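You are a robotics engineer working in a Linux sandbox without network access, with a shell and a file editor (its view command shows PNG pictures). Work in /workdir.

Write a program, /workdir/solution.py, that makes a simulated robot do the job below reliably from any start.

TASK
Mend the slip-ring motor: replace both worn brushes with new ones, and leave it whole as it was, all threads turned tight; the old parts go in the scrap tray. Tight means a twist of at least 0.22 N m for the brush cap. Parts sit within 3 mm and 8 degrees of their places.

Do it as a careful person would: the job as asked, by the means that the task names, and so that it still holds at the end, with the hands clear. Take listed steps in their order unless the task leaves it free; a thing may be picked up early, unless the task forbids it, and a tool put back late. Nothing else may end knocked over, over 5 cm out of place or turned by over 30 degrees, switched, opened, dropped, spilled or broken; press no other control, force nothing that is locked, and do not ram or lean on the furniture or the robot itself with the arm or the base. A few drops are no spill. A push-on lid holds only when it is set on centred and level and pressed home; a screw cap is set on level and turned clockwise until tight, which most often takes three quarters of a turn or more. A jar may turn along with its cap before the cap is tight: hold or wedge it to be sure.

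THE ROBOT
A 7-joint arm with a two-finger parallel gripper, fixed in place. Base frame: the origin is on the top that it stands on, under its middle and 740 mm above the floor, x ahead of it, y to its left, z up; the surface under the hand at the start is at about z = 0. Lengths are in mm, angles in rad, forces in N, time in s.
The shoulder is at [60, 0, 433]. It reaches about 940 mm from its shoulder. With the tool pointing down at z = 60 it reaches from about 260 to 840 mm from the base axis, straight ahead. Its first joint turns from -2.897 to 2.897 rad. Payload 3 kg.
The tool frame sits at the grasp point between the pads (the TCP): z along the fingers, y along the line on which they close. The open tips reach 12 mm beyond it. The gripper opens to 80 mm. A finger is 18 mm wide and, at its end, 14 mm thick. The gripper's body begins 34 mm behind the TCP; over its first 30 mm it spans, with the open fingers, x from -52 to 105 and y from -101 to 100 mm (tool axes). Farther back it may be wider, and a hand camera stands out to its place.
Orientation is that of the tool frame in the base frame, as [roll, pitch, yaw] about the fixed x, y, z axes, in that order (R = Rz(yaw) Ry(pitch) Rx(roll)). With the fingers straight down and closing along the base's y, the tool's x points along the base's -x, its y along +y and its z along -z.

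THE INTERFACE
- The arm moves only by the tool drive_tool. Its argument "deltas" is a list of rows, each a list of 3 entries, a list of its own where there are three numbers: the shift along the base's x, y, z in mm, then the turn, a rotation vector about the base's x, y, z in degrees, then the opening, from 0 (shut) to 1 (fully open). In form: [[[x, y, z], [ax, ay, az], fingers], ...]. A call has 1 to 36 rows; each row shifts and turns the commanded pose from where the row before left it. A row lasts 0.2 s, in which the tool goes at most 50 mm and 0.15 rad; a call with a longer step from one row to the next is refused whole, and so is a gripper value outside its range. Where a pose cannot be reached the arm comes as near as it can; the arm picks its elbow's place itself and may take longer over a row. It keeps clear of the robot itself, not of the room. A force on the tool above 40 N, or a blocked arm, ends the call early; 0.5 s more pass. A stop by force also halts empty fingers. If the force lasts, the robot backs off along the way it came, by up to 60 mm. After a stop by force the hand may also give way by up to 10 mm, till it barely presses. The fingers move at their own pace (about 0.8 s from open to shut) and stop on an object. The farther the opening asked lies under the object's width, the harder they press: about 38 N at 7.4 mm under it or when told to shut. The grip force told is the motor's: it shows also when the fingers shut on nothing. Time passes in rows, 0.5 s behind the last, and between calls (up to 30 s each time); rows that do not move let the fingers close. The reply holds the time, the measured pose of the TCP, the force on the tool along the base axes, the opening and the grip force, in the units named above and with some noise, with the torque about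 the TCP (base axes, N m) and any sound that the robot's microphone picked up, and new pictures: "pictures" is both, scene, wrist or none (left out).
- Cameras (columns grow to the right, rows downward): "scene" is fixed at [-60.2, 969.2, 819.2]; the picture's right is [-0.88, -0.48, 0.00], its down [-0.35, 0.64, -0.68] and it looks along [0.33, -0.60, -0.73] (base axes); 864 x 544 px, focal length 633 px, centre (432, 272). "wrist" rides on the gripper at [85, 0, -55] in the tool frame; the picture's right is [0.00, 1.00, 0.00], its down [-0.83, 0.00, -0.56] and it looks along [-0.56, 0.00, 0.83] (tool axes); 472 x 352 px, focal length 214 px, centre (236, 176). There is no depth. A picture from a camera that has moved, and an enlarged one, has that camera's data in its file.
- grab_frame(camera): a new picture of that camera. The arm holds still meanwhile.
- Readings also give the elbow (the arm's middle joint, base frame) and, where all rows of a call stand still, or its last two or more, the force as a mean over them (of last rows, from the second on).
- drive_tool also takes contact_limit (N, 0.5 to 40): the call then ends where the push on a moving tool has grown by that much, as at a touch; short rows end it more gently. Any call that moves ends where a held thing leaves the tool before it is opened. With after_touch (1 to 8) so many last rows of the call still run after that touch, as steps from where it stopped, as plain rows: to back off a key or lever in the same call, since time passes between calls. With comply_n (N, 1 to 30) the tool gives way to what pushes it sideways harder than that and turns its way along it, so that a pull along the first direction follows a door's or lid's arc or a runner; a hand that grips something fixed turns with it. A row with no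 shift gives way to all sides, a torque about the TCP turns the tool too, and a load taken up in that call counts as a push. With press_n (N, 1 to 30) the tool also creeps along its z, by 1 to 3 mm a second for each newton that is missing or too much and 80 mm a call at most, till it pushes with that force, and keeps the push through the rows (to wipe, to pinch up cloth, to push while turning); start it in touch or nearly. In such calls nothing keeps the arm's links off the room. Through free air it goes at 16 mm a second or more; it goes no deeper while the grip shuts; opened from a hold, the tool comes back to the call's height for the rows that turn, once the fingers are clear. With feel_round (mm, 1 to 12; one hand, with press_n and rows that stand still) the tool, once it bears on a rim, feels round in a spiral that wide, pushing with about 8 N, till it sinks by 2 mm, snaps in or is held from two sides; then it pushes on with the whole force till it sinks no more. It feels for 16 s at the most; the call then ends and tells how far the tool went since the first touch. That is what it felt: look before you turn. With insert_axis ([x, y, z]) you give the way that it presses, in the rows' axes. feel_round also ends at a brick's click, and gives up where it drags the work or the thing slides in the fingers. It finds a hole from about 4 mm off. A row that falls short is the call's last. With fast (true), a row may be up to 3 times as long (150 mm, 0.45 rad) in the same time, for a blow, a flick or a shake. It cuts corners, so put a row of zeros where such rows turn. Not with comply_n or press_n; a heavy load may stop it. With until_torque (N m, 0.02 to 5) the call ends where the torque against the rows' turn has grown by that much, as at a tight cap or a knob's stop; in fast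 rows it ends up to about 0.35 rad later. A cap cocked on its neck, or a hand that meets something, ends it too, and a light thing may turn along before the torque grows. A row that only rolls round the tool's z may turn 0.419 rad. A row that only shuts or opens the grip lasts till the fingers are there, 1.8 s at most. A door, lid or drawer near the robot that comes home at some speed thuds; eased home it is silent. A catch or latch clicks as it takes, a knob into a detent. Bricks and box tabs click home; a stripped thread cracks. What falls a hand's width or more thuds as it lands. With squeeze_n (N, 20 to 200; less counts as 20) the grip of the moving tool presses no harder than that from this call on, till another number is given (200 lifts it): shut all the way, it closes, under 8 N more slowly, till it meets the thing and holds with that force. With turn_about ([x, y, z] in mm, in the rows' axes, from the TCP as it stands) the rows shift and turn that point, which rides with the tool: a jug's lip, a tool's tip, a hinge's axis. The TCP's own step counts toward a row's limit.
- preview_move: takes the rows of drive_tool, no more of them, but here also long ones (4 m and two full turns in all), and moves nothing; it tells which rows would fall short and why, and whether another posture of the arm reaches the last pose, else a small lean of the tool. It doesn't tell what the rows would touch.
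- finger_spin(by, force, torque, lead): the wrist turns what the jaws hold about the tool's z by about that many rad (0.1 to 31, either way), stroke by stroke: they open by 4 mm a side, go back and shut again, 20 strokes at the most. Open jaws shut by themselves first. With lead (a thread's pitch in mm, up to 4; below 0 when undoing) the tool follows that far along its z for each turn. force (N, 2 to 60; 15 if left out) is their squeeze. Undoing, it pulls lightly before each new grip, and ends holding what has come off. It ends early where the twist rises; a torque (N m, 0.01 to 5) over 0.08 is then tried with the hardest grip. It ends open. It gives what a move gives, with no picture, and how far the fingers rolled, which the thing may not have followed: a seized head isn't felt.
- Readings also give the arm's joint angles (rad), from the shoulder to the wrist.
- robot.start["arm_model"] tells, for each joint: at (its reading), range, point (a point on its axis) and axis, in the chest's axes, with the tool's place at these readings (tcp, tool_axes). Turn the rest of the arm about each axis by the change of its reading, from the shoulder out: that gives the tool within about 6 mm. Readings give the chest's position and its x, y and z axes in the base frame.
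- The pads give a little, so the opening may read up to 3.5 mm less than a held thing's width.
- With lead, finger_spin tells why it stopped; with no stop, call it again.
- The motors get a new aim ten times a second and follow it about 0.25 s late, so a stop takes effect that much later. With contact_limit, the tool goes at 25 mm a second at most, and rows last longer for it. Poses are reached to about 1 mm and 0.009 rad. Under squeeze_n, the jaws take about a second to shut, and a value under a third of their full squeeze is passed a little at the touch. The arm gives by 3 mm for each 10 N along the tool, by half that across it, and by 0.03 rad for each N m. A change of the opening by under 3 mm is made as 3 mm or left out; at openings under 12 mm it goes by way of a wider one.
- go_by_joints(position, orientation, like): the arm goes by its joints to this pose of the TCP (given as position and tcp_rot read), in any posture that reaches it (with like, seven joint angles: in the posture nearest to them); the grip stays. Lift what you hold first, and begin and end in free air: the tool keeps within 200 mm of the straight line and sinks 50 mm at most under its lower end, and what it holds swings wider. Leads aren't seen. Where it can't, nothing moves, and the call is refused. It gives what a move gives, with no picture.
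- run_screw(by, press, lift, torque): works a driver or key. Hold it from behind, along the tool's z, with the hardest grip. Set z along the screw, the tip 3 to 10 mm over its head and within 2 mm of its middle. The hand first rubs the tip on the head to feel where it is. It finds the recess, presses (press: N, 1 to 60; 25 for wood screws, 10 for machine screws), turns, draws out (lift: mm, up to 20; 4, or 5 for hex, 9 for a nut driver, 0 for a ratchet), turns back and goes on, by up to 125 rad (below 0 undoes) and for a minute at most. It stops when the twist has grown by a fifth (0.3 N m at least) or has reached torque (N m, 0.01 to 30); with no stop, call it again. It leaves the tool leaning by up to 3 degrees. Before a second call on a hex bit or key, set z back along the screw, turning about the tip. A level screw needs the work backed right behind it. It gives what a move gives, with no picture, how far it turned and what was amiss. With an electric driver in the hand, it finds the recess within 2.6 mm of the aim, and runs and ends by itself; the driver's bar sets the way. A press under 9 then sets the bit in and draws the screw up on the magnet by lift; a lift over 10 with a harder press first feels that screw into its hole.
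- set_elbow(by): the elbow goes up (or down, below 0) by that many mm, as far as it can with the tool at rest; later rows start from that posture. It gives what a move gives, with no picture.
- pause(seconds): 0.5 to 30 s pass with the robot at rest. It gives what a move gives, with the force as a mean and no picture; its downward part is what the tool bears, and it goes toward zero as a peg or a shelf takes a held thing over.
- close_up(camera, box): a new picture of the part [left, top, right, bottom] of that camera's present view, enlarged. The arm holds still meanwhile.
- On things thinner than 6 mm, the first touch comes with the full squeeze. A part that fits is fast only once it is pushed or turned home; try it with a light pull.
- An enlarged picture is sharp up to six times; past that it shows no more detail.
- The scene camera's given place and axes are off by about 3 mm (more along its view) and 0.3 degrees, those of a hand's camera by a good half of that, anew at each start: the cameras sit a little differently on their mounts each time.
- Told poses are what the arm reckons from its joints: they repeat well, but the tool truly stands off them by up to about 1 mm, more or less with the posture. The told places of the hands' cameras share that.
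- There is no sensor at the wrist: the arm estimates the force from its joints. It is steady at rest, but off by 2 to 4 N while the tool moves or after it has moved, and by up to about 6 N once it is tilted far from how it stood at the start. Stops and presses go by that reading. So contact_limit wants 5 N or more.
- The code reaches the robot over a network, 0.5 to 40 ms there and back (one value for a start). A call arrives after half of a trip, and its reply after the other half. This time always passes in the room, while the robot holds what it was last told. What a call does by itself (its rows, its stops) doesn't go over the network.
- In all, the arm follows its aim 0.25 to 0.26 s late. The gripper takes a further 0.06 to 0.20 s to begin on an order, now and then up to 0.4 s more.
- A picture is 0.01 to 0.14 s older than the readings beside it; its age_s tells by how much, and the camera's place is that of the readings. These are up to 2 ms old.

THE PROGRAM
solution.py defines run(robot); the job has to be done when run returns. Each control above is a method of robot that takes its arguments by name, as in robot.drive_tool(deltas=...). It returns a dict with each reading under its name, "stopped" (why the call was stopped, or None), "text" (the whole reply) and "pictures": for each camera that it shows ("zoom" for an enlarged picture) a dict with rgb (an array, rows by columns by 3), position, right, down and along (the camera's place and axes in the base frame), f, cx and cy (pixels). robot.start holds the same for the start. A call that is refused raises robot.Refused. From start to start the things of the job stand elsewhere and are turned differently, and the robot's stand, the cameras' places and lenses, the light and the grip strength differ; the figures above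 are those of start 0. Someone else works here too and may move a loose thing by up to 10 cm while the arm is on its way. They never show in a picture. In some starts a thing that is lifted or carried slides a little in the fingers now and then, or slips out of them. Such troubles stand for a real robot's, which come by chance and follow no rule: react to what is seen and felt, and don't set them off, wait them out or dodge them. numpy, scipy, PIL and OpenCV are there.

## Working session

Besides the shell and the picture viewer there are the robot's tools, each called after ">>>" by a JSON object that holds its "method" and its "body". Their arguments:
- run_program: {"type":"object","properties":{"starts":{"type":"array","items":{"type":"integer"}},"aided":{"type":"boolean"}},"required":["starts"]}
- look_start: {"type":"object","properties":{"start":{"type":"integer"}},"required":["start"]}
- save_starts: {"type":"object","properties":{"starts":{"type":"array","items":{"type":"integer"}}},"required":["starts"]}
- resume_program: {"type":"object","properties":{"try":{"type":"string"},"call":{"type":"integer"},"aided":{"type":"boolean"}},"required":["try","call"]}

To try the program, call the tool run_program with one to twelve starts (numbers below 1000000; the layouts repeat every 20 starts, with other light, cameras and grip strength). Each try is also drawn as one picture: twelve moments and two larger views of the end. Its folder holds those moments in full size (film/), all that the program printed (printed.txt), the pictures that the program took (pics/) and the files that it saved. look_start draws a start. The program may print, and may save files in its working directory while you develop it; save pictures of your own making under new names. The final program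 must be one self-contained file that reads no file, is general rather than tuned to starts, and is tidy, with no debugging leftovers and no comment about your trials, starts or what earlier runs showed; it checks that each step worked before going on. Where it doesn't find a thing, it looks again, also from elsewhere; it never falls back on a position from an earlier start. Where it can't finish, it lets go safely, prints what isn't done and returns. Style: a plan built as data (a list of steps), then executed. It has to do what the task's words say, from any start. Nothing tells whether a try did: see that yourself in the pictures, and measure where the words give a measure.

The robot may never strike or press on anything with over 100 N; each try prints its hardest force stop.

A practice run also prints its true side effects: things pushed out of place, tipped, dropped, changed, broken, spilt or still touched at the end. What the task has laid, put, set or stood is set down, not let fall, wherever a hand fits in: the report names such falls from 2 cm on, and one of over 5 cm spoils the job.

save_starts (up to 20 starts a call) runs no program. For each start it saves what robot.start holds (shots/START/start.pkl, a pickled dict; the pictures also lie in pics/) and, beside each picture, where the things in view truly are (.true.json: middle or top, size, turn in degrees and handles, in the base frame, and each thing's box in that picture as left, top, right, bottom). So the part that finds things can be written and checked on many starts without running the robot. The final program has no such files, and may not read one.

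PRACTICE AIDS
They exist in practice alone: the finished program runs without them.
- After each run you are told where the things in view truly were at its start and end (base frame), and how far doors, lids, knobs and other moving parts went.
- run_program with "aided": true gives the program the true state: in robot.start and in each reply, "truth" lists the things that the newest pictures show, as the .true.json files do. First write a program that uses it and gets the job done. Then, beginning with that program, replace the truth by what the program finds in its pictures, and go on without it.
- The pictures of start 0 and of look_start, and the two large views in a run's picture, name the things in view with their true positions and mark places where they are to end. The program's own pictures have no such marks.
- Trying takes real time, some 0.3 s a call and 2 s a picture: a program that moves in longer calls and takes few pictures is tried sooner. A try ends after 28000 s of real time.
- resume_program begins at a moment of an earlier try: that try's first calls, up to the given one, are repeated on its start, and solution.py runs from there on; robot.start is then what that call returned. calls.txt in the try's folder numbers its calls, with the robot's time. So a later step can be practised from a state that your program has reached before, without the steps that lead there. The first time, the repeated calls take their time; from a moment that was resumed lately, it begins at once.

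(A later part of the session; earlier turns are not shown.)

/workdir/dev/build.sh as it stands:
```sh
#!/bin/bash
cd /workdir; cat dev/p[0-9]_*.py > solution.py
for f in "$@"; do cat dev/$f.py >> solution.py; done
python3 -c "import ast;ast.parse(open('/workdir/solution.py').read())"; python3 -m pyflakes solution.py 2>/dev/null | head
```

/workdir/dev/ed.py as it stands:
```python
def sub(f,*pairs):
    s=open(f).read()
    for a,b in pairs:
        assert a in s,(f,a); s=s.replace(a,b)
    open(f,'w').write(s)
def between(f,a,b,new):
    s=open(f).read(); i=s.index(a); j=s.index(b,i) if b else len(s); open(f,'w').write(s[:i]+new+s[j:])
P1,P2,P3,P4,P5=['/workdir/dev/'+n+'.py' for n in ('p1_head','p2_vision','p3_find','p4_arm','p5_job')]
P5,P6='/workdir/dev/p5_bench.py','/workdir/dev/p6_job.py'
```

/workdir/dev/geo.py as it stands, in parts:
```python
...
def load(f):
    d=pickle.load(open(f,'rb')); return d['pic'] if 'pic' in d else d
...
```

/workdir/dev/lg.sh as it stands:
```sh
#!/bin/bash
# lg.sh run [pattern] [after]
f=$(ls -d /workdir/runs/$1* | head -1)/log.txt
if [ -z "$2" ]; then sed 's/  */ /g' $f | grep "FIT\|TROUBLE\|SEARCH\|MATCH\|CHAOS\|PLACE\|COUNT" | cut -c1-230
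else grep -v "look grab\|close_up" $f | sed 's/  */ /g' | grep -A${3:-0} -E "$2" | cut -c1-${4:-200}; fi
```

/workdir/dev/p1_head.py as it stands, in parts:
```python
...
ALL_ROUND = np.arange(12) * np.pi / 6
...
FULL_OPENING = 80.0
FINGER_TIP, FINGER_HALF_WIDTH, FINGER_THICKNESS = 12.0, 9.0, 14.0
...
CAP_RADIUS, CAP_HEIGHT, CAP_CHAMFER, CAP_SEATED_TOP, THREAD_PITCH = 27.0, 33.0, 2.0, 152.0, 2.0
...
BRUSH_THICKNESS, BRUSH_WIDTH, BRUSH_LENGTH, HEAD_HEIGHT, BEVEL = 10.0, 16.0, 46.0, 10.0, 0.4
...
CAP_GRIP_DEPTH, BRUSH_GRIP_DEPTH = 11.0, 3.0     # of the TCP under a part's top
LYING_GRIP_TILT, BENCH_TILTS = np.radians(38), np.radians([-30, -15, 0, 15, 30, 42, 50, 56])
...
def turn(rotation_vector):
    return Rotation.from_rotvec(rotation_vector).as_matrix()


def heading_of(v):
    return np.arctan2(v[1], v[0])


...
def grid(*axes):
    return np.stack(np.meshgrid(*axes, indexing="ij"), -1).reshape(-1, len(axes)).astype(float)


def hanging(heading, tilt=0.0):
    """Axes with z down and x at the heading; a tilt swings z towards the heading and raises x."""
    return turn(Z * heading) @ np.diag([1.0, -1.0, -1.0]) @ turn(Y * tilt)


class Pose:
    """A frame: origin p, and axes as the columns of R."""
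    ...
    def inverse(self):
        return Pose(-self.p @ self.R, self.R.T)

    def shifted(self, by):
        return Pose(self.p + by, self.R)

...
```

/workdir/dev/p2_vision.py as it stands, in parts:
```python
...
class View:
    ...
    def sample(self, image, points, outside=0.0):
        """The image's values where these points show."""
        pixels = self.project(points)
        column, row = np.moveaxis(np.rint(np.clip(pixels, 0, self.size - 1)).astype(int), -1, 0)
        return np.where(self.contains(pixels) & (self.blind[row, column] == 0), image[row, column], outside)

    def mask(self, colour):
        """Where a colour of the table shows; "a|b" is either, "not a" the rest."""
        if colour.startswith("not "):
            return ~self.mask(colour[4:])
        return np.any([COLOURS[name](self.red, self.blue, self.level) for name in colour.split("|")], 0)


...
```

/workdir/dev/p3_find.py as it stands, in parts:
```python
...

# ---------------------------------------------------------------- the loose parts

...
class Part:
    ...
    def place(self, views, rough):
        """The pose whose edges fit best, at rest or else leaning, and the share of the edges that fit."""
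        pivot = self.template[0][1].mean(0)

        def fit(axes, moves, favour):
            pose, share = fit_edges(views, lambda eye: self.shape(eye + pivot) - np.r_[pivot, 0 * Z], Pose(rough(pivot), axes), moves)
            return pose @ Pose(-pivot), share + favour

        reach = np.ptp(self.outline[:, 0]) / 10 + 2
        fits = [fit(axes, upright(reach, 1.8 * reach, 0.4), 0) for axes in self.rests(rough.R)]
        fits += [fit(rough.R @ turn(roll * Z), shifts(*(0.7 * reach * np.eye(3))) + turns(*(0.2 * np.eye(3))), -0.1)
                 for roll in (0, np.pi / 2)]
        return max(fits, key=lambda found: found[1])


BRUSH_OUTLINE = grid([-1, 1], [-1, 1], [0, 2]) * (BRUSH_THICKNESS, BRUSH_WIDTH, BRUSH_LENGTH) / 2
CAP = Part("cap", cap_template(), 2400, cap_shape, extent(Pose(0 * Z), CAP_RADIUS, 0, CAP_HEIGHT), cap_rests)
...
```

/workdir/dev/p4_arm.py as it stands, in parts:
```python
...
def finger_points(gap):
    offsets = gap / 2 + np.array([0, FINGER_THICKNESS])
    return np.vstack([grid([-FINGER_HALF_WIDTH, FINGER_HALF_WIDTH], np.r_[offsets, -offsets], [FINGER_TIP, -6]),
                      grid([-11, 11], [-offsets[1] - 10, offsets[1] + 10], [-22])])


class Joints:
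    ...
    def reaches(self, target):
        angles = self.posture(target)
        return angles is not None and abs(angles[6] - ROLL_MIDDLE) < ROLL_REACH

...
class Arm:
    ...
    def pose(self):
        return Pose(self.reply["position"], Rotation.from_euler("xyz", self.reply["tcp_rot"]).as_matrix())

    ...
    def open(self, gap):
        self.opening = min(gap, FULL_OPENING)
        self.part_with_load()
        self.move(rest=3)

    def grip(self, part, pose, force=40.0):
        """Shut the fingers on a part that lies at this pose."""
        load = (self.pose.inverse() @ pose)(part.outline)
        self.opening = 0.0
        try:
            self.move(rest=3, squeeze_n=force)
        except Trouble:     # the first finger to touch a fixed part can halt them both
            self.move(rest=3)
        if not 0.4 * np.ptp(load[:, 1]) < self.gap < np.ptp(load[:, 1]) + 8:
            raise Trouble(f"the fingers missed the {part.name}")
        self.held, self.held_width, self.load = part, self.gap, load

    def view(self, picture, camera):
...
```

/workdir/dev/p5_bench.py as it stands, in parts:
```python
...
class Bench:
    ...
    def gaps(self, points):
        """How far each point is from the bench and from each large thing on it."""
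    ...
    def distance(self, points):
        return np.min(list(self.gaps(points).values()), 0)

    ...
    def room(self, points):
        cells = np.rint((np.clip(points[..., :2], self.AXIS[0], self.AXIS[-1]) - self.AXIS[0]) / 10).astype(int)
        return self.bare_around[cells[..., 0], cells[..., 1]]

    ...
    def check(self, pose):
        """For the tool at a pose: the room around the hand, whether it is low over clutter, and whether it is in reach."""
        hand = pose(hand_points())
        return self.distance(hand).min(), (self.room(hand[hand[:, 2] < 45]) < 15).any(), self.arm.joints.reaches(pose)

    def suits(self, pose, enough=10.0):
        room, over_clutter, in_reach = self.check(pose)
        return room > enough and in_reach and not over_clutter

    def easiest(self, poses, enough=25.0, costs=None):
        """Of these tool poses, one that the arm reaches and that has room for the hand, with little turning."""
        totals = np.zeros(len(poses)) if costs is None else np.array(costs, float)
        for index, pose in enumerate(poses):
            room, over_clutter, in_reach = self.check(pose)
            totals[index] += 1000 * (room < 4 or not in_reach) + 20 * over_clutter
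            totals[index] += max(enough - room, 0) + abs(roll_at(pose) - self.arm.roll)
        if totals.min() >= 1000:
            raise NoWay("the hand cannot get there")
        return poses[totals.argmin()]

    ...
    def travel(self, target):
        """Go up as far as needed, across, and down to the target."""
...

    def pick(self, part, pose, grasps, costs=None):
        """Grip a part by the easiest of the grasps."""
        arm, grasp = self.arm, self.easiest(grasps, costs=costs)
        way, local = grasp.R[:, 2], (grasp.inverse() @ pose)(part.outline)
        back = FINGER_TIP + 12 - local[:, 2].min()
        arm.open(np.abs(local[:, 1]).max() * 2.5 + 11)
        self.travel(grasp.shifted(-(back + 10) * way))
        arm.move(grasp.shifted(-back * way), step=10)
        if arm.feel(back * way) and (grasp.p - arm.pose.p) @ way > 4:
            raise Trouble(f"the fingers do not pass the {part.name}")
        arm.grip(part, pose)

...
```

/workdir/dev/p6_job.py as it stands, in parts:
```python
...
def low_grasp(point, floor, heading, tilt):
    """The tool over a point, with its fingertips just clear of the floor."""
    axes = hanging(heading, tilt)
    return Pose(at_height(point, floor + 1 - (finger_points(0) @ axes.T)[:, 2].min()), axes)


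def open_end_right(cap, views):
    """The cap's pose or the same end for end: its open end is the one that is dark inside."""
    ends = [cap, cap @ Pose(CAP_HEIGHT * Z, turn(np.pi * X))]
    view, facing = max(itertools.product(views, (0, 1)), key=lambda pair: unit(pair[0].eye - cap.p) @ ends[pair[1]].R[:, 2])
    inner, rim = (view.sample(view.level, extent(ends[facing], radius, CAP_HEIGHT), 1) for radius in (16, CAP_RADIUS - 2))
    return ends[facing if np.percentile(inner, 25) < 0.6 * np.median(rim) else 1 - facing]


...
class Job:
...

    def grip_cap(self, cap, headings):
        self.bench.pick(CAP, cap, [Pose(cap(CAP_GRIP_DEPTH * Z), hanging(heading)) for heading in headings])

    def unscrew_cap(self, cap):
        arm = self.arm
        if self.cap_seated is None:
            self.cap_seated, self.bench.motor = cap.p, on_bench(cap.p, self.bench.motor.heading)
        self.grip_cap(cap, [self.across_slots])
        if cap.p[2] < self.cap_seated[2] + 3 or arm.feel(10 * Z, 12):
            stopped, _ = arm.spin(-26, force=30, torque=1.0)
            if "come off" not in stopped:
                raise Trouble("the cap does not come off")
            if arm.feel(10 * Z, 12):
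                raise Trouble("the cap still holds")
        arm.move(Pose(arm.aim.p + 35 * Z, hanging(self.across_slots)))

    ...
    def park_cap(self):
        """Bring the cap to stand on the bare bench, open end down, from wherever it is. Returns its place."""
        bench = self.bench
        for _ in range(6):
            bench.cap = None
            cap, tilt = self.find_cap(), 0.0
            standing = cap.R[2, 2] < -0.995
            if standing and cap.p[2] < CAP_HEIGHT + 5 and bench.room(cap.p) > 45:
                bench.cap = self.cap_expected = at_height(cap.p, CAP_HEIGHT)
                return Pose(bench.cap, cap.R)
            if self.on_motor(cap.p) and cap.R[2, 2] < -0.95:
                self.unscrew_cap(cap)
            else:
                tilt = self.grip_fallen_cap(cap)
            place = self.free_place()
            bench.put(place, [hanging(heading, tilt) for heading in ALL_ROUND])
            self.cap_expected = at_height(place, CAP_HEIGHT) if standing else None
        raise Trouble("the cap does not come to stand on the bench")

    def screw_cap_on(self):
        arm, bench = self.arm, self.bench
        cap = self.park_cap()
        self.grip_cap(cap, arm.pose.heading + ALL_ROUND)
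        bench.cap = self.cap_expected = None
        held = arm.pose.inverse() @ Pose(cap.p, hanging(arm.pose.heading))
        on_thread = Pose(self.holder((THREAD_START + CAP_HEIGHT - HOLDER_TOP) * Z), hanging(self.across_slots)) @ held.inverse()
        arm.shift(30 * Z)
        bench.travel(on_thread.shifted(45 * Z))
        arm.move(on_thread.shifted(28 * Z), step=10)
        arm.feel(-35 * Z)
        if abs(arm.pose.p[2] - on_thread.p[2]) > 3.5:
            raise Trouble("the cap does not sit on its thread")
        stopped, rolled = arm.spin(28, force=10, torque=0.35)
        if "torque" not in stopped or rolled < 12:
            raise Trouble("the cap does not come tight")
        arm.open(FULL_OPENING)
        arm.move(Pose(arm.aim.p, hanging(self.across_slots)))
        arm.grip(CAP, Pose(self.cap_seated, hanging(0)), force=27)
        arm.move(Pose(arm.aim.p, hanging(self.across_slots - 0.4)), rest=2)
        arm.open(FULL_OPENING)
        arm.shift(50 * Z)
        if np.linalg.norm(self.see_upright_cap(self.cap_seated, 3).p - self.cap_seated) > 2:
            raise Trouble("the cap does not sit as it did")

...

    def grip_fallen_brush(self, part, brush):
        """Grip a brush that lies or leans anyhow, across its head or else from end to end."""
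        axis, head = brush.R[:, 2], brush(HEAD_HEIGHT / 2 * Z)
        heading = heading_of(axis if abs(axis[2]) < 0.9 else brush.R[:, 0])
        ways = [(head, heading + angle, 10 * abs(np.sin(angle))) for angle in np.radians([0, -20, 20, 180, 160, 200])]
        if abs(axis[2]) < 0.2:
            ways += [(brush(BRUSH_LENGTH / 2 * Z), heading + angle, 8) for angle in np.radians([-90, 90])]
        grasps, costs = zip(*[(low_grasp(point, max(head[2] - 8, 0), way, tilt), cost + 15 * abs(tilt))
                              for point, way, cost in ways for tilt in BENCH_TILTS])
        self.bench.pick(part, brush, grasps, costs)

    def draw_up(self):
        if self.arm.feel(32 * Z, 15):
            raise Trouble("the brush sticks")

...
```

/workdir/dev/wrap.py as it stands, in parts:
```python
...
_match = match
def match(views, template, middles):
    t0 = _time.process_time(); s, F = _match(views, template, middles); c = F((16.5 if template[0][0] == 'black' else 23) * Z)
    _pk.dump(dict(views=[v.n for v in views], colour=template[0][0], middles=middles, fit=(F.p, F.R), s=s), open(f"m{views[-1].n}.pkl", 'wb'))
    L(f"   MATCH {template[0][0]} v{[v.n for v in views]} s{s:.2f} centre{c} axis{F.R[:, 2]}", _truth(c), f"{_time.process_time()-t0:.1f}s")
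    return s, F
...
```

```bash
cd /workdir/dev; python3 - <<'E'
exec(open('/workdir/dev/ed.py').read())
between(P5,"    def pick(self, part","        self.travel(grasp.shifted(-(back",'''    def pick(self, part, pose, grasps, costs=0.0):
        """Grip a part by the easiest of the grasps."""
        def opening(grasp):
            x, y, _ = np.abs((grasp.inverse() @ pose)(part.outline)).T
            return min(2.5 * y[x < x.min() + 2 * FINGER_HALF_WIDTH].max() + 11, FULL_OPENING)

        blocked = np.array([self.gaps(grasp(finger_points(opening(grasp))))["motor"].min() < 0 for grasp in grasps])
        arm, grasp = self.arm, self.easiest(grasps, costs=1000 * blocked + costs)
        way, back = grasp.R[:, 2], FINGER_TIP + 12 - (grasp.inverse() @ pose)(part.outline)[:, 2].min()
        arm.open(opening(grasp))
''')
between(P5,"    def easiest(self","        for index, pose",'''    def easiest(self, poses, enough=25.0, costs=0.0):
        """Of these tool poses, one that the arm reaches and that has room for the hand, with little turning."""
        totals = np.zeros(len(poses)) + costs
''')
sub(P5,("""            room, over_clutter, in_reach = self.check(pose)
            totals[index]""","""            room, over_clutter, in_reach = self.check(pose)
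            totals[index]"""),
("""        return self.distance(hand).min(), (self.room(hand[hand[:, 2] < 45]) < 15).any(), self.arm.joints.reaches(pose)
""","""        room = self.distance(hand).min()
        return room, (self.room(hand[hand[:, 2] < 45]) < 15).any(), room > 0 and self.arm.joints.reaches(pose)
"""))
sub(P4,("if not 0.4 * np.ptp(load[:, 1]) < self.gap < np.ptp(load[:, 1]) + 8:","if not 0.6 * np.ptp(part.outline, axis=0).min() < self.gap < np.ptp(load[:, 1]) + 8:"))
sub(P3,("BRUSH_OUTLINE = grid([-1, 1], [-1, 1], [0, 2])","BRUSH_OUTLINE = grid([-1, 1], [-1, 1], np.linspace(0, 2, 5))"))
between(P6,"    def grip_fallen_brush(","    def draw_up(",'''    def grip_fallen_brush(self, part, brush):
        """Grip a brush that lies or leans anyhow, across either end or else from end to end."""
        axis, ends = brush.R[:, 2], brush(np.outer([HEAD_HEIGHT / 2, BRUSH_LENGTH - HEAD_HEIGHT / 2], Z))
        heading, skews = heading_of(axis if abs(axis[2]) < 0.9 else brush.R[:, 0]), np.radians([0, -20, 20, -40, 40])
        ways = [(end, skew, 20 * abs(skew)) for end in ends if end[2] > ends[:, 2].max() - 15 for skew in skews]
        if abs(axis[2]) < 0.2:
            ways += [(ends.mean(0), np.pi / 2 + skew, 8 + 30 * abs(skew)) for skew in skews[:3]]
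        grasps, costs = zip(*[(low_grasp(point, max(point[2] - 8, 0), heading + skew + side, tilt), cost + 15 * abs(tilt))
                              for point, skew, cost in ways for side in (0, np.pi) for tilt in BENCH_TILTS])
        self.bench.pick(part, brush, grasps, costs)

''')
sub(P6,("""            if standing and cap.p[2] < CAP_HEIGHT + 5 and bench.room(cap.p) > 45:
""","""            free = bench.room(cap.p) > 45 and any(map(bench.suits, cap_grasps(cap, ALL_ROUND)))
            if standing and free and cap.p[2] < CAP_HEIGHT + 5:
"""),
("""    def grip_cap(self, cap, headings):
        self.bench.pick(CAP, cap, [Pose(cap(CAP_GRIP_DEPTH * Z), hanging(heading)) for heading in headings])

""",""),
("self.grip_cap(cap, [self.across_slots])","self.bench.pick(CAP, cap, cap_grasps(cap, [self.across_slots]))"),
("self.grip_cap(cap, arm.pose.heading + ALL_ROUND)","bench.pick(CAP, cap, cap_grasps(cap, ALL_ROUND))"),
("""def open_end_right(""",'''def cap_grasps(cap, headings):
    return [Pose(cap(CAP_GRIP_DEPTH * Z), hanging(heading)) for heading in headings]


def open_end_right('''))
# colour agreement
between(P3,"def match(views","# ---------------------------------------------------------------- the loose",'''def agreement(views, template):
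    """A function that tells how well the colours suit a template, from 0 to 1, for many origins and axes at once."""
    masks = [[view.mask(colour) for view in views] for colour, _, _ in template]

    def scores(origins, axes):
        total = 1.0
        for images, (_, points, enough) in zip(masks, template):
            placed = origins[..., None, :] + points @ np.swapaxes(axes, -1, -2)
            shown = np.mean([view.sample(image, placed, 0.3) for view, image in zip(views, images)], 0)
            total = total * np.clip((shown * (placed[..., 2] > -1.5)).mean(-1) / enough, 0.02, 1)
        return total ** (1 / len(template))
    return scores


def match(views, template, ray):
    """The pose in space that suits a template best, with its first colour near a point of the ray: score and pose."""
    random, count, suits = np.random.default_rng(0), 5000, agreement(views, template)
    colour, middle = template[0][0], template[0][1].mean(0)
    starts = random.choice(ray, count) + random.normal(0, 2.5, (count, 3))
    core = starts[:, None] + grid(*[[-3, 0, 3]] * 3)
    inside = np.mean([view.sample(view.mask(colour), core, 0.3) for view in views], (0, 2))

    def climb():
        places = random.choice(starts[inside >= 0.8 * inside.max()], count)
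        axes = Rotation.from_quat(random.normal(size=(count, 4))).as_matrix()
        for spread in 0.8 ** np.arange(10):
            places = places + spread * random.normal(0, 2, (count, 3))
            axes = turn(spread * random.normal(0, 0.25, (count, 3))) @ axes
            scores = suits(places - axes @ middle, axes)
            best = np.argsort(-scores)[np.arange(count) % 120]
            places, axes = places[best], axes[best]
        return scores.max(), Pose(places[0] - axes[0] @ middle, axes[0])

    return max((climb() for _ in range(2)), key=lambda found: found[0])


''')
sub(P3,("""        return max(fits, key=lambda found: found[1])
""","""        suits = agreement(views, self.template)
        return max(fits, key=lambda found: found[1] + suits(found[0].p, found[0].R))
"""))
E
cat t10.py; cd ..; time python3 dev/t10.py 023 | tail -8
```

```text
exec(open('/workdir/dev/lib.py').read())
import sys
from multiprocessing import Pool
def one(f):
    r=os.path.dirname(f); m=ld(f); vs=[lv(r,n) for n in m['views']]
    part={'black':CAP,'brass':NEW_BRUSH,'rust':WORN_BRUSH}[m['colour']]
    s,F=match(vs,part.template,m['middles']); F,q=part.place(vs[1:],F)
    if part is CAP: F=open_end_right(F,vs[1:])
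    c=F((16.5 if part is CAP else 23)*Z)
    ts=[t for v in vs for t in v.truth if part.name in t['name']]
    if not ts: return f"! {f} s{s:.2f} q{q:.2f} no truth"
    t=min(ts,key=lambda t:np.linalg.norm(t['centre']-c)); e=c-t['centre']; tilt=np.degrees(np.arccos(-F.R[2,2]))
    bad=np.abs(e[:2]).max()>2 or abs(e[2])>3 or abs(tilt-t.get('tilt',0))>5 or q<0.6 or s<0.75
    return f"{'!' if bad else ' '} {f[5:]:22s} {m['colour']:5s} s{s:.2f} q{q:.2f} err{e} tilt {tilt:.0f}/{t.get('tilt')}"
fs=sorted(glob.glob(f'runs/{sys.argv[1]}*/m*.pkl'))
with Pool(2) as p: out=p.map(one,fs)
print(len(out),'matches'); print(*[l for l in out if l[0]=='!' or len(sys.argv)>2],sep='\n')
68 matches
! 023_start12/m27.pkl    brass s0.43 q0.17 err[-201.34  525.55   59.83] tilt 90/90
! 023_start13/m13.pkl    rust  s0.80 q0.58 err[-1.59 -1.75  0.82] tilt 17/24
! 023_start13/m9.pkl     black s0.96 q0.64 err[ 1.48 -2.22 -4.75] tilt 172/180/workdir/dev/t10.py:12: RuntimeWarning: invalid value encountered in arccos
  t=min(ts,key=lambda t:np.linalg.norm(t['centre']-c)); e=c-t['centre']; tilt=np.degrees(np.arccos(-F.R[2,2]))

real	1m56.241s
user	3m41.180s
sys	0m2.330s
```

```bash
cd /workdir; python3 dev/t10.py 027_start5[36] 2>/dev/null | cut -c1-110; python3 dev/t10.py 027_start4[35] 2>/dev/null | cut -c1-110;  dev/build.sh wrap chaos
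```

```text
14 matches
! 027_start56/m9.pkl     black s0.97 q0.61 err[-0.82  0.53 -0.93] tilt 9/0
13 matches
```

>>> {"method": "run_program", "body": {"starts": [60,61,62,64,66,68,69,72,73,76,78,79], "aided": true}}

```text
start 60: the program ran to its end; ended at 741 s after 322 calls; force stops 0; side effects: none; picture: runs/031_start60/film.png
truly, at the start (base frame, mm): new brush middle [320.0, 232.0, 27.0], turned -90.0 degrees; new brush middle [320.0, 188.0, 27.0], turned -90.0 degrees; brush cap middle [310.0, 380.0, 135.0], turned -90.0 degrees; scrap tray top [280.0, 710.0, 6.0], turned -90.0 degrees; leaflet middle [502.0, 448.0, 133.0], turned -91.0 degrees
truly, at the end (base frame, mm): brush cap middle [310.0, 380.0, 135.0], turned -45.0 degrees; worn brush middle [274.0, 688.0, 14.0], turned -121.0 degrees; worn brush middle [281.0, 728.0, 29.0], turned -92.0 degrees; scrap tray top [280.0, 706.0, 6.0], turned -91.0 degrees; scrap tray middle [280.0, 706.0, 20.0], turned -91.0 degrees; leaflet middle [502.0, 448.0, 133.0], turned -91.0 degrees
Trouble with 'scrap the second worn brush': the part slipped out of the fingers
Trouble with 'fit the first new brush': the part slipped out of the fingers
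Trouble with 'fit the first new brush': the part slipped out of the fingers
Trouble with 'fit the second new brush': the part slipped out of the fingers
Trouble with 'fit the second new brush': the part slipped out of the fingers
Done.
CHAOS #72 new brush fit_brush/see_held_brush/step_aside/travel [184. 294. 199.]
CHAOS #102 new brush fit_brush/insert_brush/feel/shift [310. 389. 154.]

start 61: the program ran to its end; ended at 699 s after 310 calls; force stops 0; side effects: none; picture: runs/031_start61/film.png
truly, at the start (base frame, mm): new brush middle [370.0, 282.0, 27.0], turned -90.0 degrees; new brush middle [370.0, 238.0, 27.0], turned -90.0 degrees; brush cap middle [360.0, 430.0, 135.0], turned -90.0 degrees; scrap tray top [330.0, 760.0, 6.0], turned -90.0 degrees
truly, at the end (base frame, mm): brush cap middle [360.0, 430.0, 135.0], turned -37.0 degrees; worn brush middle [327.0, 434.0, 8.0], turned -105.0 degrees; worn brush middle [320.0, 766.0, 11.0], turned -92.0 degrees; scrap tray top [330.0, 761.0, 6.0], turned -90.0 degrees; leaflet middle [620.0, 412.0, 133.0], turned -108.0 degrees; scrap tray middle [330.0, 761.0, 20.0], turned -90.0 degrees
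Trouble with 'scrap the second worn brush': the part slipped out of the fingers
Trouble with 'see both worn brushes in the tray': the worn brush is not found
Trouble with 'see both worn brushes in the tray': the worn brush is not found
Trouble with 'see both worn brushes in the tray': the worn brush is not found
Trouble with 'see both worn brushes in the tray': the worn brush is not found
Trouble with 'see both worn brushes in the tray': the worn brush is not found
Not done: see both worn brushes in the tray
434s #171 gather_scrap/find: the worn brush is not found
499s #205 gather_scrap/find: the worn brush is not found
564s #239 gather_scrap/find: the worn brush is not found
629s #273 gather_scrap/find: the worn brush is not found
693s #307 gather_scrap/find: the worn brush is not found

start 62: the program ran to its end; ended at 652 s after 277 calls; force stops 0; side effects: none; picture: runs/031_start62/film.png
truly, at the start (base frame, mm): new brush middle [370.0, 232.0, 27.0], turned -90.0 degrees; new brush middle [370.0, 188.0, 27.0], turned -90.0 degrees; brush cap middle [360.0, 380.0, 135.0], turned -90.0 degrees; scrap tray top [330.0, 710.0, 6.0], turned -90.0 degrees
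truly, at the end (base frame, mm): worn brush middle [332.0, 691.0, 29.0], turned 60.0 degrees; worn brush middle [333.0, 733.0, 29.0], turned -120.0 degrees; scrap tray top [330.0, 710.0, 6.0], turned -90.0 degrees; scrap tray middle [330.0, 710.0, 20.0], turned -90.0 degrees; leaflet middle [610.0, 528.0, 133.0], turned -97.0 degrees
Trouble with 'fit the second new brush': the part slipped out of the fingers
Trouble with 'fit the second new brush': the part slipped out of the fingers
Trouble with 'fit the second new brush': the arm does not reach its aim
Done.
CHAOS #106 new brush fit_brush/fetch_new_brush/draw_up/feel/shift [369. 187.  79.]
CHAOS #128 new brush fit_brush/fetch_new_brush/right_brush/put/travel [173. 487. 144.]
423s #185 fit_brush/fetch_new_brush/right_brush/put/feel/shift: the arm does not reach its aim

start 64: the program ran to its end; ended at 614 s after 272 calls; force stops 0; side effects: none; picture: runs/031_start64/film.png
truly, at the start (base frame, mm): new brush middle [270.0, 282.0, 27.0], turned -90.0 degrees; new brush middle [270.0, 238.0, 27.0], turned -90.0 degrees; brush cap middle [260.0, 430.0, 135.0], turned -90.0 degrees; scrap tray top [230.0, 760.0, 6.0], turned -90.0 degrees
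truly, at the end (base frame, mm): brush cap middle [260.0, 430.0, 135.0], turned -129.0 degrees; worn brush middle [231.0, 742.0, 11.0], turned 159.0 degrees; worn brush middle [229.0, 785.0, 29.0], turned -121.0 degrees; scrap tray top [230.0, 761.0, 6.0], turned -90.0 degrees; scrap tray middle [230.0, 761.0, 20.0], turned -90.0 degrees; leaflet middle [453.0, 565.0, 133.0], turned -95.0 degrees
Trouble with 'take the cap off': the part slipped out of the fingers
Trouble with 'scrap the second worn brush': the part slipped out of the fingers
Trouble with 'see both worn brushes in the tray': the worn brush is not found
Trouble with 'see both worn brushes in the tray': something is in the way of the worn brush
Done.
CHAOS #15 cap park_cap/unscrew_cap [260. 431. 172.]
CHAOS #67 worn brush scrap_brush/step_aside/travel [233. 438. 222.]
461s #194 gather_scrap/find: the worn brush is not found
531s #229 gather_scrap/lay_in_tray/put: something is in the way of the worn brush

start 66: the program ran to its end; ended at 487 s after 209 calls; force stops 0; side effects: none; picture: runs/031_start66/film.png
truly, at the start (base frame, mm): new brush middle [370.0, 132.0, 27.0], turned -90.0 degrees; new brush middle [370.0, 88.0, 27.0], turned -90.0 degrees; brush cap middle [360.0, 280.0, 135.0], turned -90.0 degrees; scrap tray top [330.0, 610.0, 6.0], turned -90.0 degrees
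truly, at the end (base frame, mm): brush cap middle [360.0, 280.0, 135.0], turned 20.0 degrees; worn brush middle [330.0, 589.0, 29.0], turned 60.0 degrees; worn brush middle [330.0, 632.0, 29.0], turned -90.0 degrees; scrap tray top [330.0, 610.0, 6.0], turned -90.0 degrees; scrap tray middle [330.0, 610.0, 20.0], turned -90.0 degrees
Trouble with 'take the cap off': the part slipped out of the fingers
Trouble with 'take the cap off': the cap does not come off
Trouble with 'take the cap off': the part slipped out of the fingers
Done.
CHAOS #16 cap park_cap/unscrew_cap [360. 279. 167.]
126s #37 park_cap/unscrew_cap: the cap does not come off
CHAOS #57 cap park_cap/unscrew_cap [360. 280. 174.]

start 68: the program ran to its end; ended at 510 s after 219 calls; force stops 0; side effects: none; picture: runs/031_start68/film.png
truly, at the start (base frame, mm): new brush middle [320.0, 282.0, 27.0], turned -90.0 degrees; new brush middle [320.0, 238.0, 27.0], turned -90.0 degrees; brush cap middle [310.0, 430.0, 135.0], turned -90.0 degrees; scrap tray top [280.0, 760.0, 6.0], turned -90.0 degrees; leaflet middle [538.0, 540.0, 133.0], turned -110.0 degrees
truly, at the end (base frame, mm): worn brush middle [281.0, 736.0, 29.0], turned 90.0 degrees; worn brush middle [268.0, 762.0, 11.0], turned -109.0 degrees; scrap tray top [280.0, 761.0, 6.0], turned -90.0 degrees; scrap tray middle [280.0, 761.0, 20.0], turned -90.0 degrees; leaflet middle [538.0, 540.0, 133.0], turned -110.0 degrees
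Trouble with 'take the cap off': the part slipped out of the fingers
Trouble with 'screw the cap on': the part slipped out of the fingers
Done.
CHAOS #14 cap park_cap/unscrew_cap/feel/shift [310. 430. 158.]
CHAOS #151 cap screw_cap_on/feel/shift [310. 430. 146.]

start 69: the program ran to its end; ended at 220 s after 95 calls; force stops 0; side effects: brush cap on the floor; picture: runs/031_start69/film.png
truly, at the start (base frame, mm): new brush middle [426.0, -97.0, 27.0], turned -135.0 degrees; new brush middle [395.0, -129.0, 27.0], turned -135.0 degrees; brush cap middle [523.0, 14.0, 135.0], turned -135.0 degrees; scrap tray top [735.0, 269.0, 6.0], turned -135.0 degrees
truly, at the end (base frame, mm): new brush middle [426.0, -97.0, 27.0], turned -135.0 degrees; new brush middle [395.0, -129.0, 27.0], turned -135.0 degrees; brush cap middle [1068.0, 6730.0, -713.0], turned -104.0 degrees; worn brush middle [530.0, 21.0, 125.0], turned -135.0 degrees; worn brush middle [516.0, 7.0, 125.0], turned -135.0 degrees; scrap tray top [735.0, 269.0, 6.0], turned -135.0 degrees; leaflet middle [732.0, -135.0, 133.0], turned -121.0 degrees; scrap tray middle [735.0, 269.0, 20.0], turned -135.0 degrees
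Trouble with 'take the cap off': the part slipped out of the fingers
Trouble with 'take the cap off': the cap is not found
Trouble with 'take the cap off': the cap is not found
Trouble with 'take the cap off': the cap is not found
Trouble with 'take the cap off': the cap is not found
Not done: take the cap off; scrap the first worn brush; scrap the second worn brush; fit the first new brush; fit the second new brush; screw the cap on; see both worn brushes in the tray
CHAOS #16 cap park_cap/put/travel [457.  83. 196.]
116s #35 park_cap/find_cap/find: the cap is not found
149s #54 park_cap/find_cap/find: the cap is not found
181s #73 park_cap/find_cap/find: the cap is not found
214s #92 park_cap/find_cap/find: the cap is not found

start 72: the program ran to its end; ended at 607 s after 264 calls; force stops 0; side effects: brush worn2 was dropped, not set down; brush worn1 was dropped, not set down; picture: runs/031_start72/film.png
truly, at the start (base frame, mm): new brush middle [320.0, 132.0, 27.0], turned -90.0 degrees; new brush middle [320.0, 88.0, 27.0], turned -90.0 degrees; brush cap middle [310.0, 280.0, 135.0], turned -90.0 degrees; scrap tray top [280.0, 610.0, 6.0], turned -90.0 degrees
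truly, at the end (base frame, mm): brush cap middle [310.0, 280.0, 135.0], turned 108.0 degrees; worn brush middle [177.0, 222.0, 8.0], turned 72.0 degrees; worn brush middle [281.0, 572.0, 14.0], turned -88.0 degrees; scrap tray top [280.0, 610.0, 6.0], turned -90.0 degrees; leaflet middle [515.0, 372.0, 133.0], turned -100.0 degrees; scrap tray middle [280.0, 610.0, 20.0], turned -90.0 degrees
Trouble with 'scrap the first worn brush': the part slipped out of the fingers
Trouble with 'scrap the second worn brush': the part slipped out of the fingers
Trouble with 'see both worn brushes in the tray': the hand cannot get there
Trouble with 'see both worn brushes in the tray': the hand cannot get there
Trouble with 'see both worn brushes in the tray': the hand cannot get there
Trouble with 'see both worn brushes in the tray': the hand cannot get there
Trouble with 'see both worn brushes in the tray': the hand cannot get there
Not done: see both worn brushes in the tray
CHAOS #35 worn brush _brush/lay_in_tray/find_tray/lookouts/hover/travel [278. 621. 200.]
CHAOS #49 worn brush scrap_brush/step_aside/travel [174. 280. 114.]
410s #164 gather_scrap/grip_fallen_brush/pick/easiest: the hand cannot get there
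421s #169 gather_scrap/find_tray/lookouts/hover/travel/straighten: the arm does not reach its aim
461s #189 gather_scrap/grip_fallen_brush/pick/easiest: the hand cannot get there
507s #213 gather_scrap/grip_fallen_brush/pick/easiest: the hand cannot get there
553s #237 gather_scrap/grip_fallen_brush/pick/easiest: the hand cannot get there
599s #261 gather_scrap/grip_fallen_brush/pick/easiest: the hand cannot get there

start 73: the program ran to its end; ended at 499 s after 202 calls; force stops 0; side effects: none; picture: runs/031_start73/film.png
truly, at the start (base frame, mm): new brush middle [699.0, -176.0, 27.0], turned -45.0 degrees; new brush middle [730.0, -207.0, 27.0], turned -45.0 degrees; brush cap middle [587.0, -78.0, 135.0], turned -45.0 degrees; scrap tray top [332.0, 134.0, 6.0], turned -45.0 degrees; scrap tray middle [332.0, 134.0, 20.0], turned -45.0 degrees
truly, at the end (base frame, mm): brush cap middle [587.0, -78.0, 135.0], turned -16.0 degrees; worn brush middle [325.0, 111.0, 11.0], turned -81.0 degrees; worn brush middle [319.0, 150.0, 29.0], turned -17.0 degrees; scrap tray top [334.0, 133.0, 6.0], turned -45.0 degrees; scrap tray middle [334.0, 133.0, 20.0], turned -45.0 degrees
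Trouble with 'scrap the second worn brush': the part slipped out of the fingers
Trouble with 'fit the first new brush': the part slipped out of the fingers
Done.
CHAOS #49 worn brush scrap_brush/step_aside/travel [402. -84. 145.]
CHAOS #70 new brush fit_brush/fetch_new_brush/draw_up/feel/shift [ 698. -175.   58.]

start 76: the program ran to its end; ended at 448 s after 178 calls; force stops 0; side effects: none; picture: runs/031_start76/film.png
truly, at the start (base frame, mm): new brush middle [182.0, -270.0, 27.0], turned -180.0 degrees; new brush middle [138.0, -270.0, 27.0], turned -180.0 degrees; brush cap middle [330.0, -260.0, 135.0], turned -180.0 degrees; scrap tray top [660.0, -230.0, 6.0], turned -180.0 degrees; scrap tray middle [660.0, -230.0, 20.0], turned -180.0 degrees; leaflet middle [228.0, -453.0, 133.0], turned 176.0 degrees
truly, at the end (base frame, mm): brush cap middle [330.0, -260.0, 135.0], turned 180.0 degrees; worn brush middle [640.0, -232.0, 29.0], turned -29.0 degrees; worn brush middle [682.0, -232.0, 29.0], turned -179.0 degrees; scrap tray top [660.0, -230.0, 6.0], turned 180.0 degrees; scrap tray middle [660.0, -230.0, 20.0], turned 180.0 degrees
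Trouble with 'take the cap off': the part slipped out of the fingers
Trouble with 'take the cap off': the part slipped out of the fingers
Done.
CHAOS #16 cap park_cap/unscrew_cap [ 330. -260.  166.]
CHAOS #38 cap park_cap/put/travel [422. -50. 143.]

start 78: the program ran to its end; ended at 415 s after 149 calls; force stops 0; side effects: none; picture: runs/031_start78/film.png
truly, at the start (base frame, mm): new brush middle [82.0, -320.0, 27.0], turned 180.0 degrees; new brush middle [38.0, -320.0, 27.0], turned 180.0 degrees; brush cap middle [230.0, -310.0, 135.0], turned 180.0 degrees; scrap tray top [560.0, -280.0, 6.0], turned 180.0 degrees; leaflet middle [292.0, -543.0, 133.0], turned -179.0 degrees
truly, at the end (base frame, mm): new brush middle [82.0, -320.0, 27.0], turned 180.0 degrees; new brush middle [38.0, -320.0, 27.0], turned 180.0 degrees; brush cap middle [488.0, -95.0, 17.0], turned -9.0 degrees; worn brush middle [240.0, -310.0, 125.0], turned 180.0 degrees; worn brush middle [220.0, -310.0, 125.0], turned 180.0 degrees; scrap tray top [560.0, -280.0, 6.0], turned 180.0 degrees; scrap tray middle [560.0, -280.0, 20.0], turned 180.0 degrees; leaflet middle [292.0, -543.0, 133.0], turned -179.0 degrees
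Trouble with 'take the cap off': the part slipped out of the fingers
Trouble with 'take the cap off': the part slipped out of the fingers
Trouble with 'take the cap off': the part slipped out of the fingers
Trouble with 'take the cap off': the hand cannot get there
Trouble with 'take the cap off': the hand cannot get there
Not done: take the cap off; scrap the first worn brush; scrap the second worn brush; fit the first new brush; fit the second new brush; screw the cap on; see both worn brushes in the tray
CHAOS #16 cap park_cap/unscrew_cap [ 230. -310.  194.]
CHAOS #39 cap park_cap/unscrew_cap [ 231. -310.  176.]
300s #99 park_cap/put/easiest: the hand cannot get there
398s #141 park_cap/put/easiest: the hand cannot get there

start 79: the program ran to its end; ended at 421 s after 171 calls; force stops 0; side effects: none; picture: runs/031_start79/film.png
truly, at the start (base frame, mm): new brush middle [182.0, -270.0, 27.0], turned -180.0 degrees; new brush middle [138.0, -270.0, 27.0], turned -180.0 degrees; brush cap middle [330.0, -260.0, 135.0], turned -180.0 degrees; scrap tray top [660.0, -230.0, 6.0], turned -180.0 degrees; leaflet middle [443.0, -498.0, 133.0], turned -162.0 degrees
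truly, at the end (base frame, mm): brush cap middle [330.0, -260.0, 135.0], turned 165.0 degrees; worn brush middle [636.0, -231.0, 29.0], turned -30.0 degrees; worn brush middle [680.0, -229.0, 29.0], turned -180.0 degrees; scrap tray top [660.0, -230.0, 6.0], turned 180.0 degrees; scrap tray middle [660.0, -230.0, 20.0], turned 180.0 degrees; leaflet middle [443.0, -498.0, 133.0], turned -162.0 degrees
Trouble with 'take the cap off': the part slipped out of the fingers
Done.
CHAOS #15 cap park_cap/unscrew_cap [ 330. -260.  167.]
```

```bash
cd /workdir/dev; ./lg.sh 031_start66 "unscrew_cap/(spin|feel|pick/grip)|FIT cap" 0 250 | grep -v "^--" | head -12; echo; ./lg.sh 031_start78 "PLACE|CHAOS|TROUBLE|pick/grip|put/" 0 190 | grep -v "^--" | sed -n 3,40p
```

```text
 FIT cap_shape v6 q0.89 p[360.24 280.31 149.97] h0.0 moved[ 1.05 -1.9 -2.03] [0. 0. 0.] | brush cap [360.0, 280.0, 135.0] yaw -90.0 tilt 0 0.0s
#13 17.4 park_cap/unscrew_cap/pick/grip p[360.3 280.3 139.3] h-90.4 l[-0.11 -0.03] n3 e[0.08 0.02 0.17] F[0.0, 0.0, 3.6] M0.09 g53.4/29.1 q[-0.12 0.19 0.18 -0.95] 
#14 78.6 park_cap/unscrew_cap/spin p[360.7 279. 148.8] h100.4 l[-0.28 0.57] F[-2.2, 0.0, 3.2] M0.12 g53.8/29.0 q[ 0.86 -1. 0.43 -3.44] (-15.882, 6) it has come off its thread and is still held
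#15 79.9 park_cap/unscrew_cap/feel/shift p[359.8 278.9 158.7] h100.4 l[-0.28 0.57] n4 e[-0.9 -0.1 -0.1] F[-3.5, 0.9, 1.6] M0.14 g53.8/29.3 q[ 0.92 -0.95 0.44 -3.47] 
 FIT cap_shape v10 q0.88 p[360.06 280.29 155.6 ] h0.0 moved[ 0.2 0.62 -0.21] [0. 0. 0.] | brush cap [360.0, 280.0, 140.0] yaw 71.0 tilt 0 0.0s
#35 111.1 park_cap/unscrew_cap/pick/grip p[360.1 280.2 144.7] h-90.3 l[-0. -0.21] n3 e[-0.06 -0.21 0.1 ] F[-1.6, 1.7, 3.6] M0.19 g53.8/29.1 q[ 0.05 -0.08 0.19 -0.75] 
#36 112.3 park_cap/unscrew_cap/feel/shift p[360.1 280.2 144.7] h-90.3 l[-0. -0.21] n4 e[-0.06 -0.21 -9.9 ] F[0.0, 1.4, 3.5] M0.11 g53.8/28.8 q[ 0.05 -0.08 0.19 -0.75] stopped in row 3: the force on the tool changed by as much as was asked; the comman
#37 126.2 park_cap/unscrew_cap/spin p[360.3 279.8 145.2] h-109.4 l[ 0.15 -0.09] F[-1.0, 0.1, 3.0] M0.16 g67.8/0.0 q[ 0.02 -0.03 0.19 -0.46] (-0.541, 2) the twist at the wrist rose to the torque asked for
 FIT cap_shape v14 q0.81 p[360.24 280.38 155.89] h0.0 moved[ 0.37 0.29 -0.39] [0. 0. 0.] | brush cap [360.0, 280.0, 140.0] yaw 69.0 tilt 0 0.0s
#53 154.6 park_cap/unscrew_cap/pick/grip p[360.1 279.9 145.1] h-90.4 l[0.12 0.09] n3 e[-0.12 -0.36 0.29] F[-0.7, 1.0, 3.3] M0.1 g53.8/29.7 q[ 0.05 -0.05 0.19 -0.78] 
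#54 155.8 park_cap/unscrew_cap/feel/shift p[359.9 279.8 145.1] h-90.3 l[0.12 0.09] n4 e[-0.32 -0.46 -9.71] F[-1.2, 0.3, 1.3] M0.18 g53.8/29.3 q[ 0.05 -0.06 0.19 -0.78] stopped in row 3: the force on the tool changed by as much as was asked; the comma
#55 164.1 park_cap/unscrew_cap/spin p[359.8 280.1 150.6] h99.7 l[-0.17 0.3 ] F[-2.5, 0.5, 3.2] M-0.03 g53.8/29.4 q[ 0.73 -0.85 0.35 -3.52] (-3.316, 2) it has come off its thread and is still held

TROUBLE park_cap/unscrew_cap ('the part slipped out of the fingers',)
 PLACE cap q0.81 centre[ 230.32 -309.62 138.82] axis[ 0. 0. -1.] | brush cap [230.0, -310.0, 140.0] yaw 23.0 tilt 0
#35 137.8 park_cap/unscrew_cap/pick/grip p[ 231.4 -309.8 144.7] h-178.8 l[0.21 0. ] n3 e[ 1.01 -0.08 0.26] F[1.5, -1.2, 1.0] M0.1 g53.8/41.2 q[ 0.02 -0.03 0.1 -1.07] 
CHAOS cap [ 230.7 -310. 176.5]
TROUBLE park_cap/unscrew_cap ('the part slipped out of the fingers',)
 PLACE cap q0.84 centre[ 229.81 -309.59 138.66] axis[ 0. 0. -1.] | brush cap [230.0, -310.0, 140.0] yaw 157.0 tilt 0
#58 194.3 park_cap/unscrew_cap/pick/grip p[ 230.1 -309.7 144.8] h-178.6 l[0.09 0. ] n3 e[-0.2 0.05 0.7 ] F[-1.4, 0.5, 0.5] M0.11 g53.8/41.3 q[ 0.12 -0.21 0.11 -0.94] 
#63 211.1 park_cap/put/travel p[ 230. -309.2 195.4] h-178.6 l[0.09 0. ] F[-0.6, 0.2, -0.2] M0.02 g53.8/41.1 q[ 0.79 0.02 0.28 -1.1 ] 
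#64 211.8 park_cap/put/travel/straighten p[ 229.9 -309.2 214.9] h-178.6 l[0.09 0. ] n1 e[-0.24 0.28 -0.1 ] F[-1.2, -0.4, -0.2] M0.03 g53.8/41.0 q[ 0.89 0.27 0.36 -1.28] 
#65 214.1 park_cap/put/travel/straighten/take_posture p[ 230.5 -309.3 215. ] h-178.5 l[0.09 0.12] F[-0.7, -0.8, -0.9] M0.03 g53.8/41.3 q[-0.01 -0.01 0.35 -1.09] 
#66 216.6 park_cap/put/travel p[ 381.6 -131.9 214.3] h-154.4 l[ 0.24 -0.01] n16 e[-28.43 -31.57 161.63] F[-0.5, -1.7, 0.2] M0.08 g0.0/23.3 q[ 0.29 0.09 0.35 -0.9 ] stopped in row 9: the held
TROUBLE park_cap/put/travel ('the part slipped out of the fingers',)
 PLACE cap q0.80 centre[355.51 21.75 16.86] axis[ 0. 0. -1.] | brush cap [356.0, 22.0, 17.0] yaw 57.0 tilt 180
#81 255.0 park_cap/grip_fallen_cap/pick/grip p[355.3 21.4 20.5] h-119.9 l[13.02 -7.25] n3 e[ 0.39 0.32 -0.23] F[-0.9, -0.8, 0.2] M0.06 g53.6/41.1 q[-0.01 2.34 0.3 -3.25] 
#83 262.1 park_cap/put/travel p[413.2 -98.5 61.2] h-149.9 l[-27.94 48.44] n18 e[ 0.21 -0.14 -0.94] F[-2.3, -1.9, 0.3] M-0.01 g53.6/41.2 q[-0.68 0.16 1.09 -0.65] 
#84 265.1 park_cap/put/feel/shift p[414. -97.8 31.6] h-149.8 l[-27.99 48.41] n15 e[ 0.95 0.6 11.74] F[-2.8, -2.2, 0.7] M-0.03 g53.6/41.1 q[-0.64 0.2 1.06 -0.65] stopped in row 13: the force 
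#85 266.5 park_cap/put/open p[414. -97.8 31.6] h-149.8 l[-27.99 48.41] n3 e[0.95 0.6 0. ] F[-3.2, -2.5, 0.0] M-0.03 g75.6/0.1 q[-0.64 0.2 1.06 -0.65] 
#86 267.6 park_cap/put/shift p[445.9 -79.9 57.2] h-149.8 l[-27.99 48.41] n3 e[ 0.54 -0.15 0.44] F[-2.5, -1.0, -1.5] M0.06 g75.6/0.0 q[-0.66 0.17 1.17 -0.63] 
 PLACE cap q0.77 centre[414.79 -83.6 26.83] axis[ 0.85 0.52 -0. ] | brush cap [416.0, -84.0, 27.0] yaw -60.0 tilt 90
#98 296.9 park_cap/grip_fallen_cap/pick/grip p[412.3 -85.9 30.2] h-148.7 l[ 15.45 -25.75] n3 e[-0.62 -1.23 -0.03] F[1.3, -0.2, 1.6] M0.19 g52.8/41.0 q[-0.51 2.28 0.8 -2.83] 
TROUBLE park_cap/put/easiest ('the hand cannot get there',)
TROUBLE let_go/feel/shift ('the part slipped out of the fingers',)
 PLACE cap q0.75 centre[ 356.53 -131.63 16.81] axis[ 0. 0. -1.] | brush cap [357.0, -132.0, 17.0] yaw -10.0 tilt 180
#120 344.0 park_cap/grip_fallen_cap/pick/grip p[ 358.1 -129.8 19.5] h-150.2 l[-20.94 36.41] n3 e[-0.5 0.19 -0.23] F[-0.3, -0.7, 1.2] M0.07 g53.4/40.8 q[ 0.51 -1.14 1.08 0.19] 
#122 350.4 park_cap/put/travel p[407.2 -99. 62.9] h-150.2 l[ 14.77 -26.14] n15 e[-0.74 1.21 -0.59] F[-0.3, -0.7, 0.3] M0.09 g53.4/41.5 q[ 0.72 -2.49 0.18 0.74] 
#123 353.5 park_cap/put/feel/shift p[408. -99.3 33. ] h-150.2 l[ 14.77 -26.14] n15 e[ 0.28 0.54 11.69] F[-1.1, 0.2, 1.2] M-0.02 g53.4/40.9 q[ 0.68 -2.55 0.2 0.75] stopped in row 13: the forc
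#124 354.8 park_cap/put/open p[408. -99.3 33. ] h-150.2 l[ 14.77 -26.14] n3 e[0.28 0.54 0. ] F[-1.1, 0.1, 0.7] M-0.02 g75.4/0.0 q[ 0.68 -2.55 0.2 0.75] 
#125 355.9 park_cap/put/shift p[ 387.7 -110.8 71.9] h-150.2 l[ 14.72 -26.17] n3 e[-0.53 0.29 -0.07] F[0.5, 1.2, 0.0] M0.01 g75.4/0.1 q[ 0.71 -2.51 0.13 0.74] 
 PLACE cap q0.78 centre[392.68 -95.04 26.91] axis[ 0.87 0.49 -0. ] | brush cap [394.0, -95.0, 27.0] yaw -62.0 tilt 90
#140 395.1 park_cap/grip_fallen_cap/pick/grip p[393.9 -95.9 30.2] h29.2 l[-14.79 26.13] n3 e[-0.62 -1.44 -0.29] F[-0.5, 0.2, 1.3] M-0.06 g52.8/41.0 q[ 0.28 -0.94 0.71 -3.04] 
TROUBLE park_cap/put/easiest ('the hand cannot get there',)
#143 403.8 let_go/put/travel p[ 407.8 -101.6 64.4] h0.2 l[ 0.21 -0.11] n12 e[-1.15 -0.33 -0.43] F[-0.2, -0.9, -1.4] M-0.03 g52.8/40.4 q[-0.04 -1.11 -0.03 -2.52] 
#144 406.9 let_go/put/feel/shift p[ 408.5 -101.7 33.4] h0.2 l[ 0.21 -0.11] n15 e[-0.11 -0.33 10.7 ] F[0.2, 0.3, 0.5] M0.01 g52.8/41.0 q[-0.2 -1.16 -0.14 -2.43] stopped in row 13: the force o
#145 408.2 let_go/put/open p[ 408.5 -101.7 33.3] h0.2 l[ 0.21 -0.11] n3 e[-0.11 -0.33 -0.1 ] F[0.1, 0.4, 0.8] M0.01 g74.8/0.0 q[-0.2 -1.16 -0.14 -2.43] 
#146 409.4 let_go/put/shift p[ 407.7 -102.2 78.4] h0.2 l[0.09 0. ] n3 e[-0.91 -0.83 -0. ] F[0.5, 0.0, 0.2] M0.0 g74.8/0.0 q[ 0.04 -1.09 0.02 -2.57] 
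```

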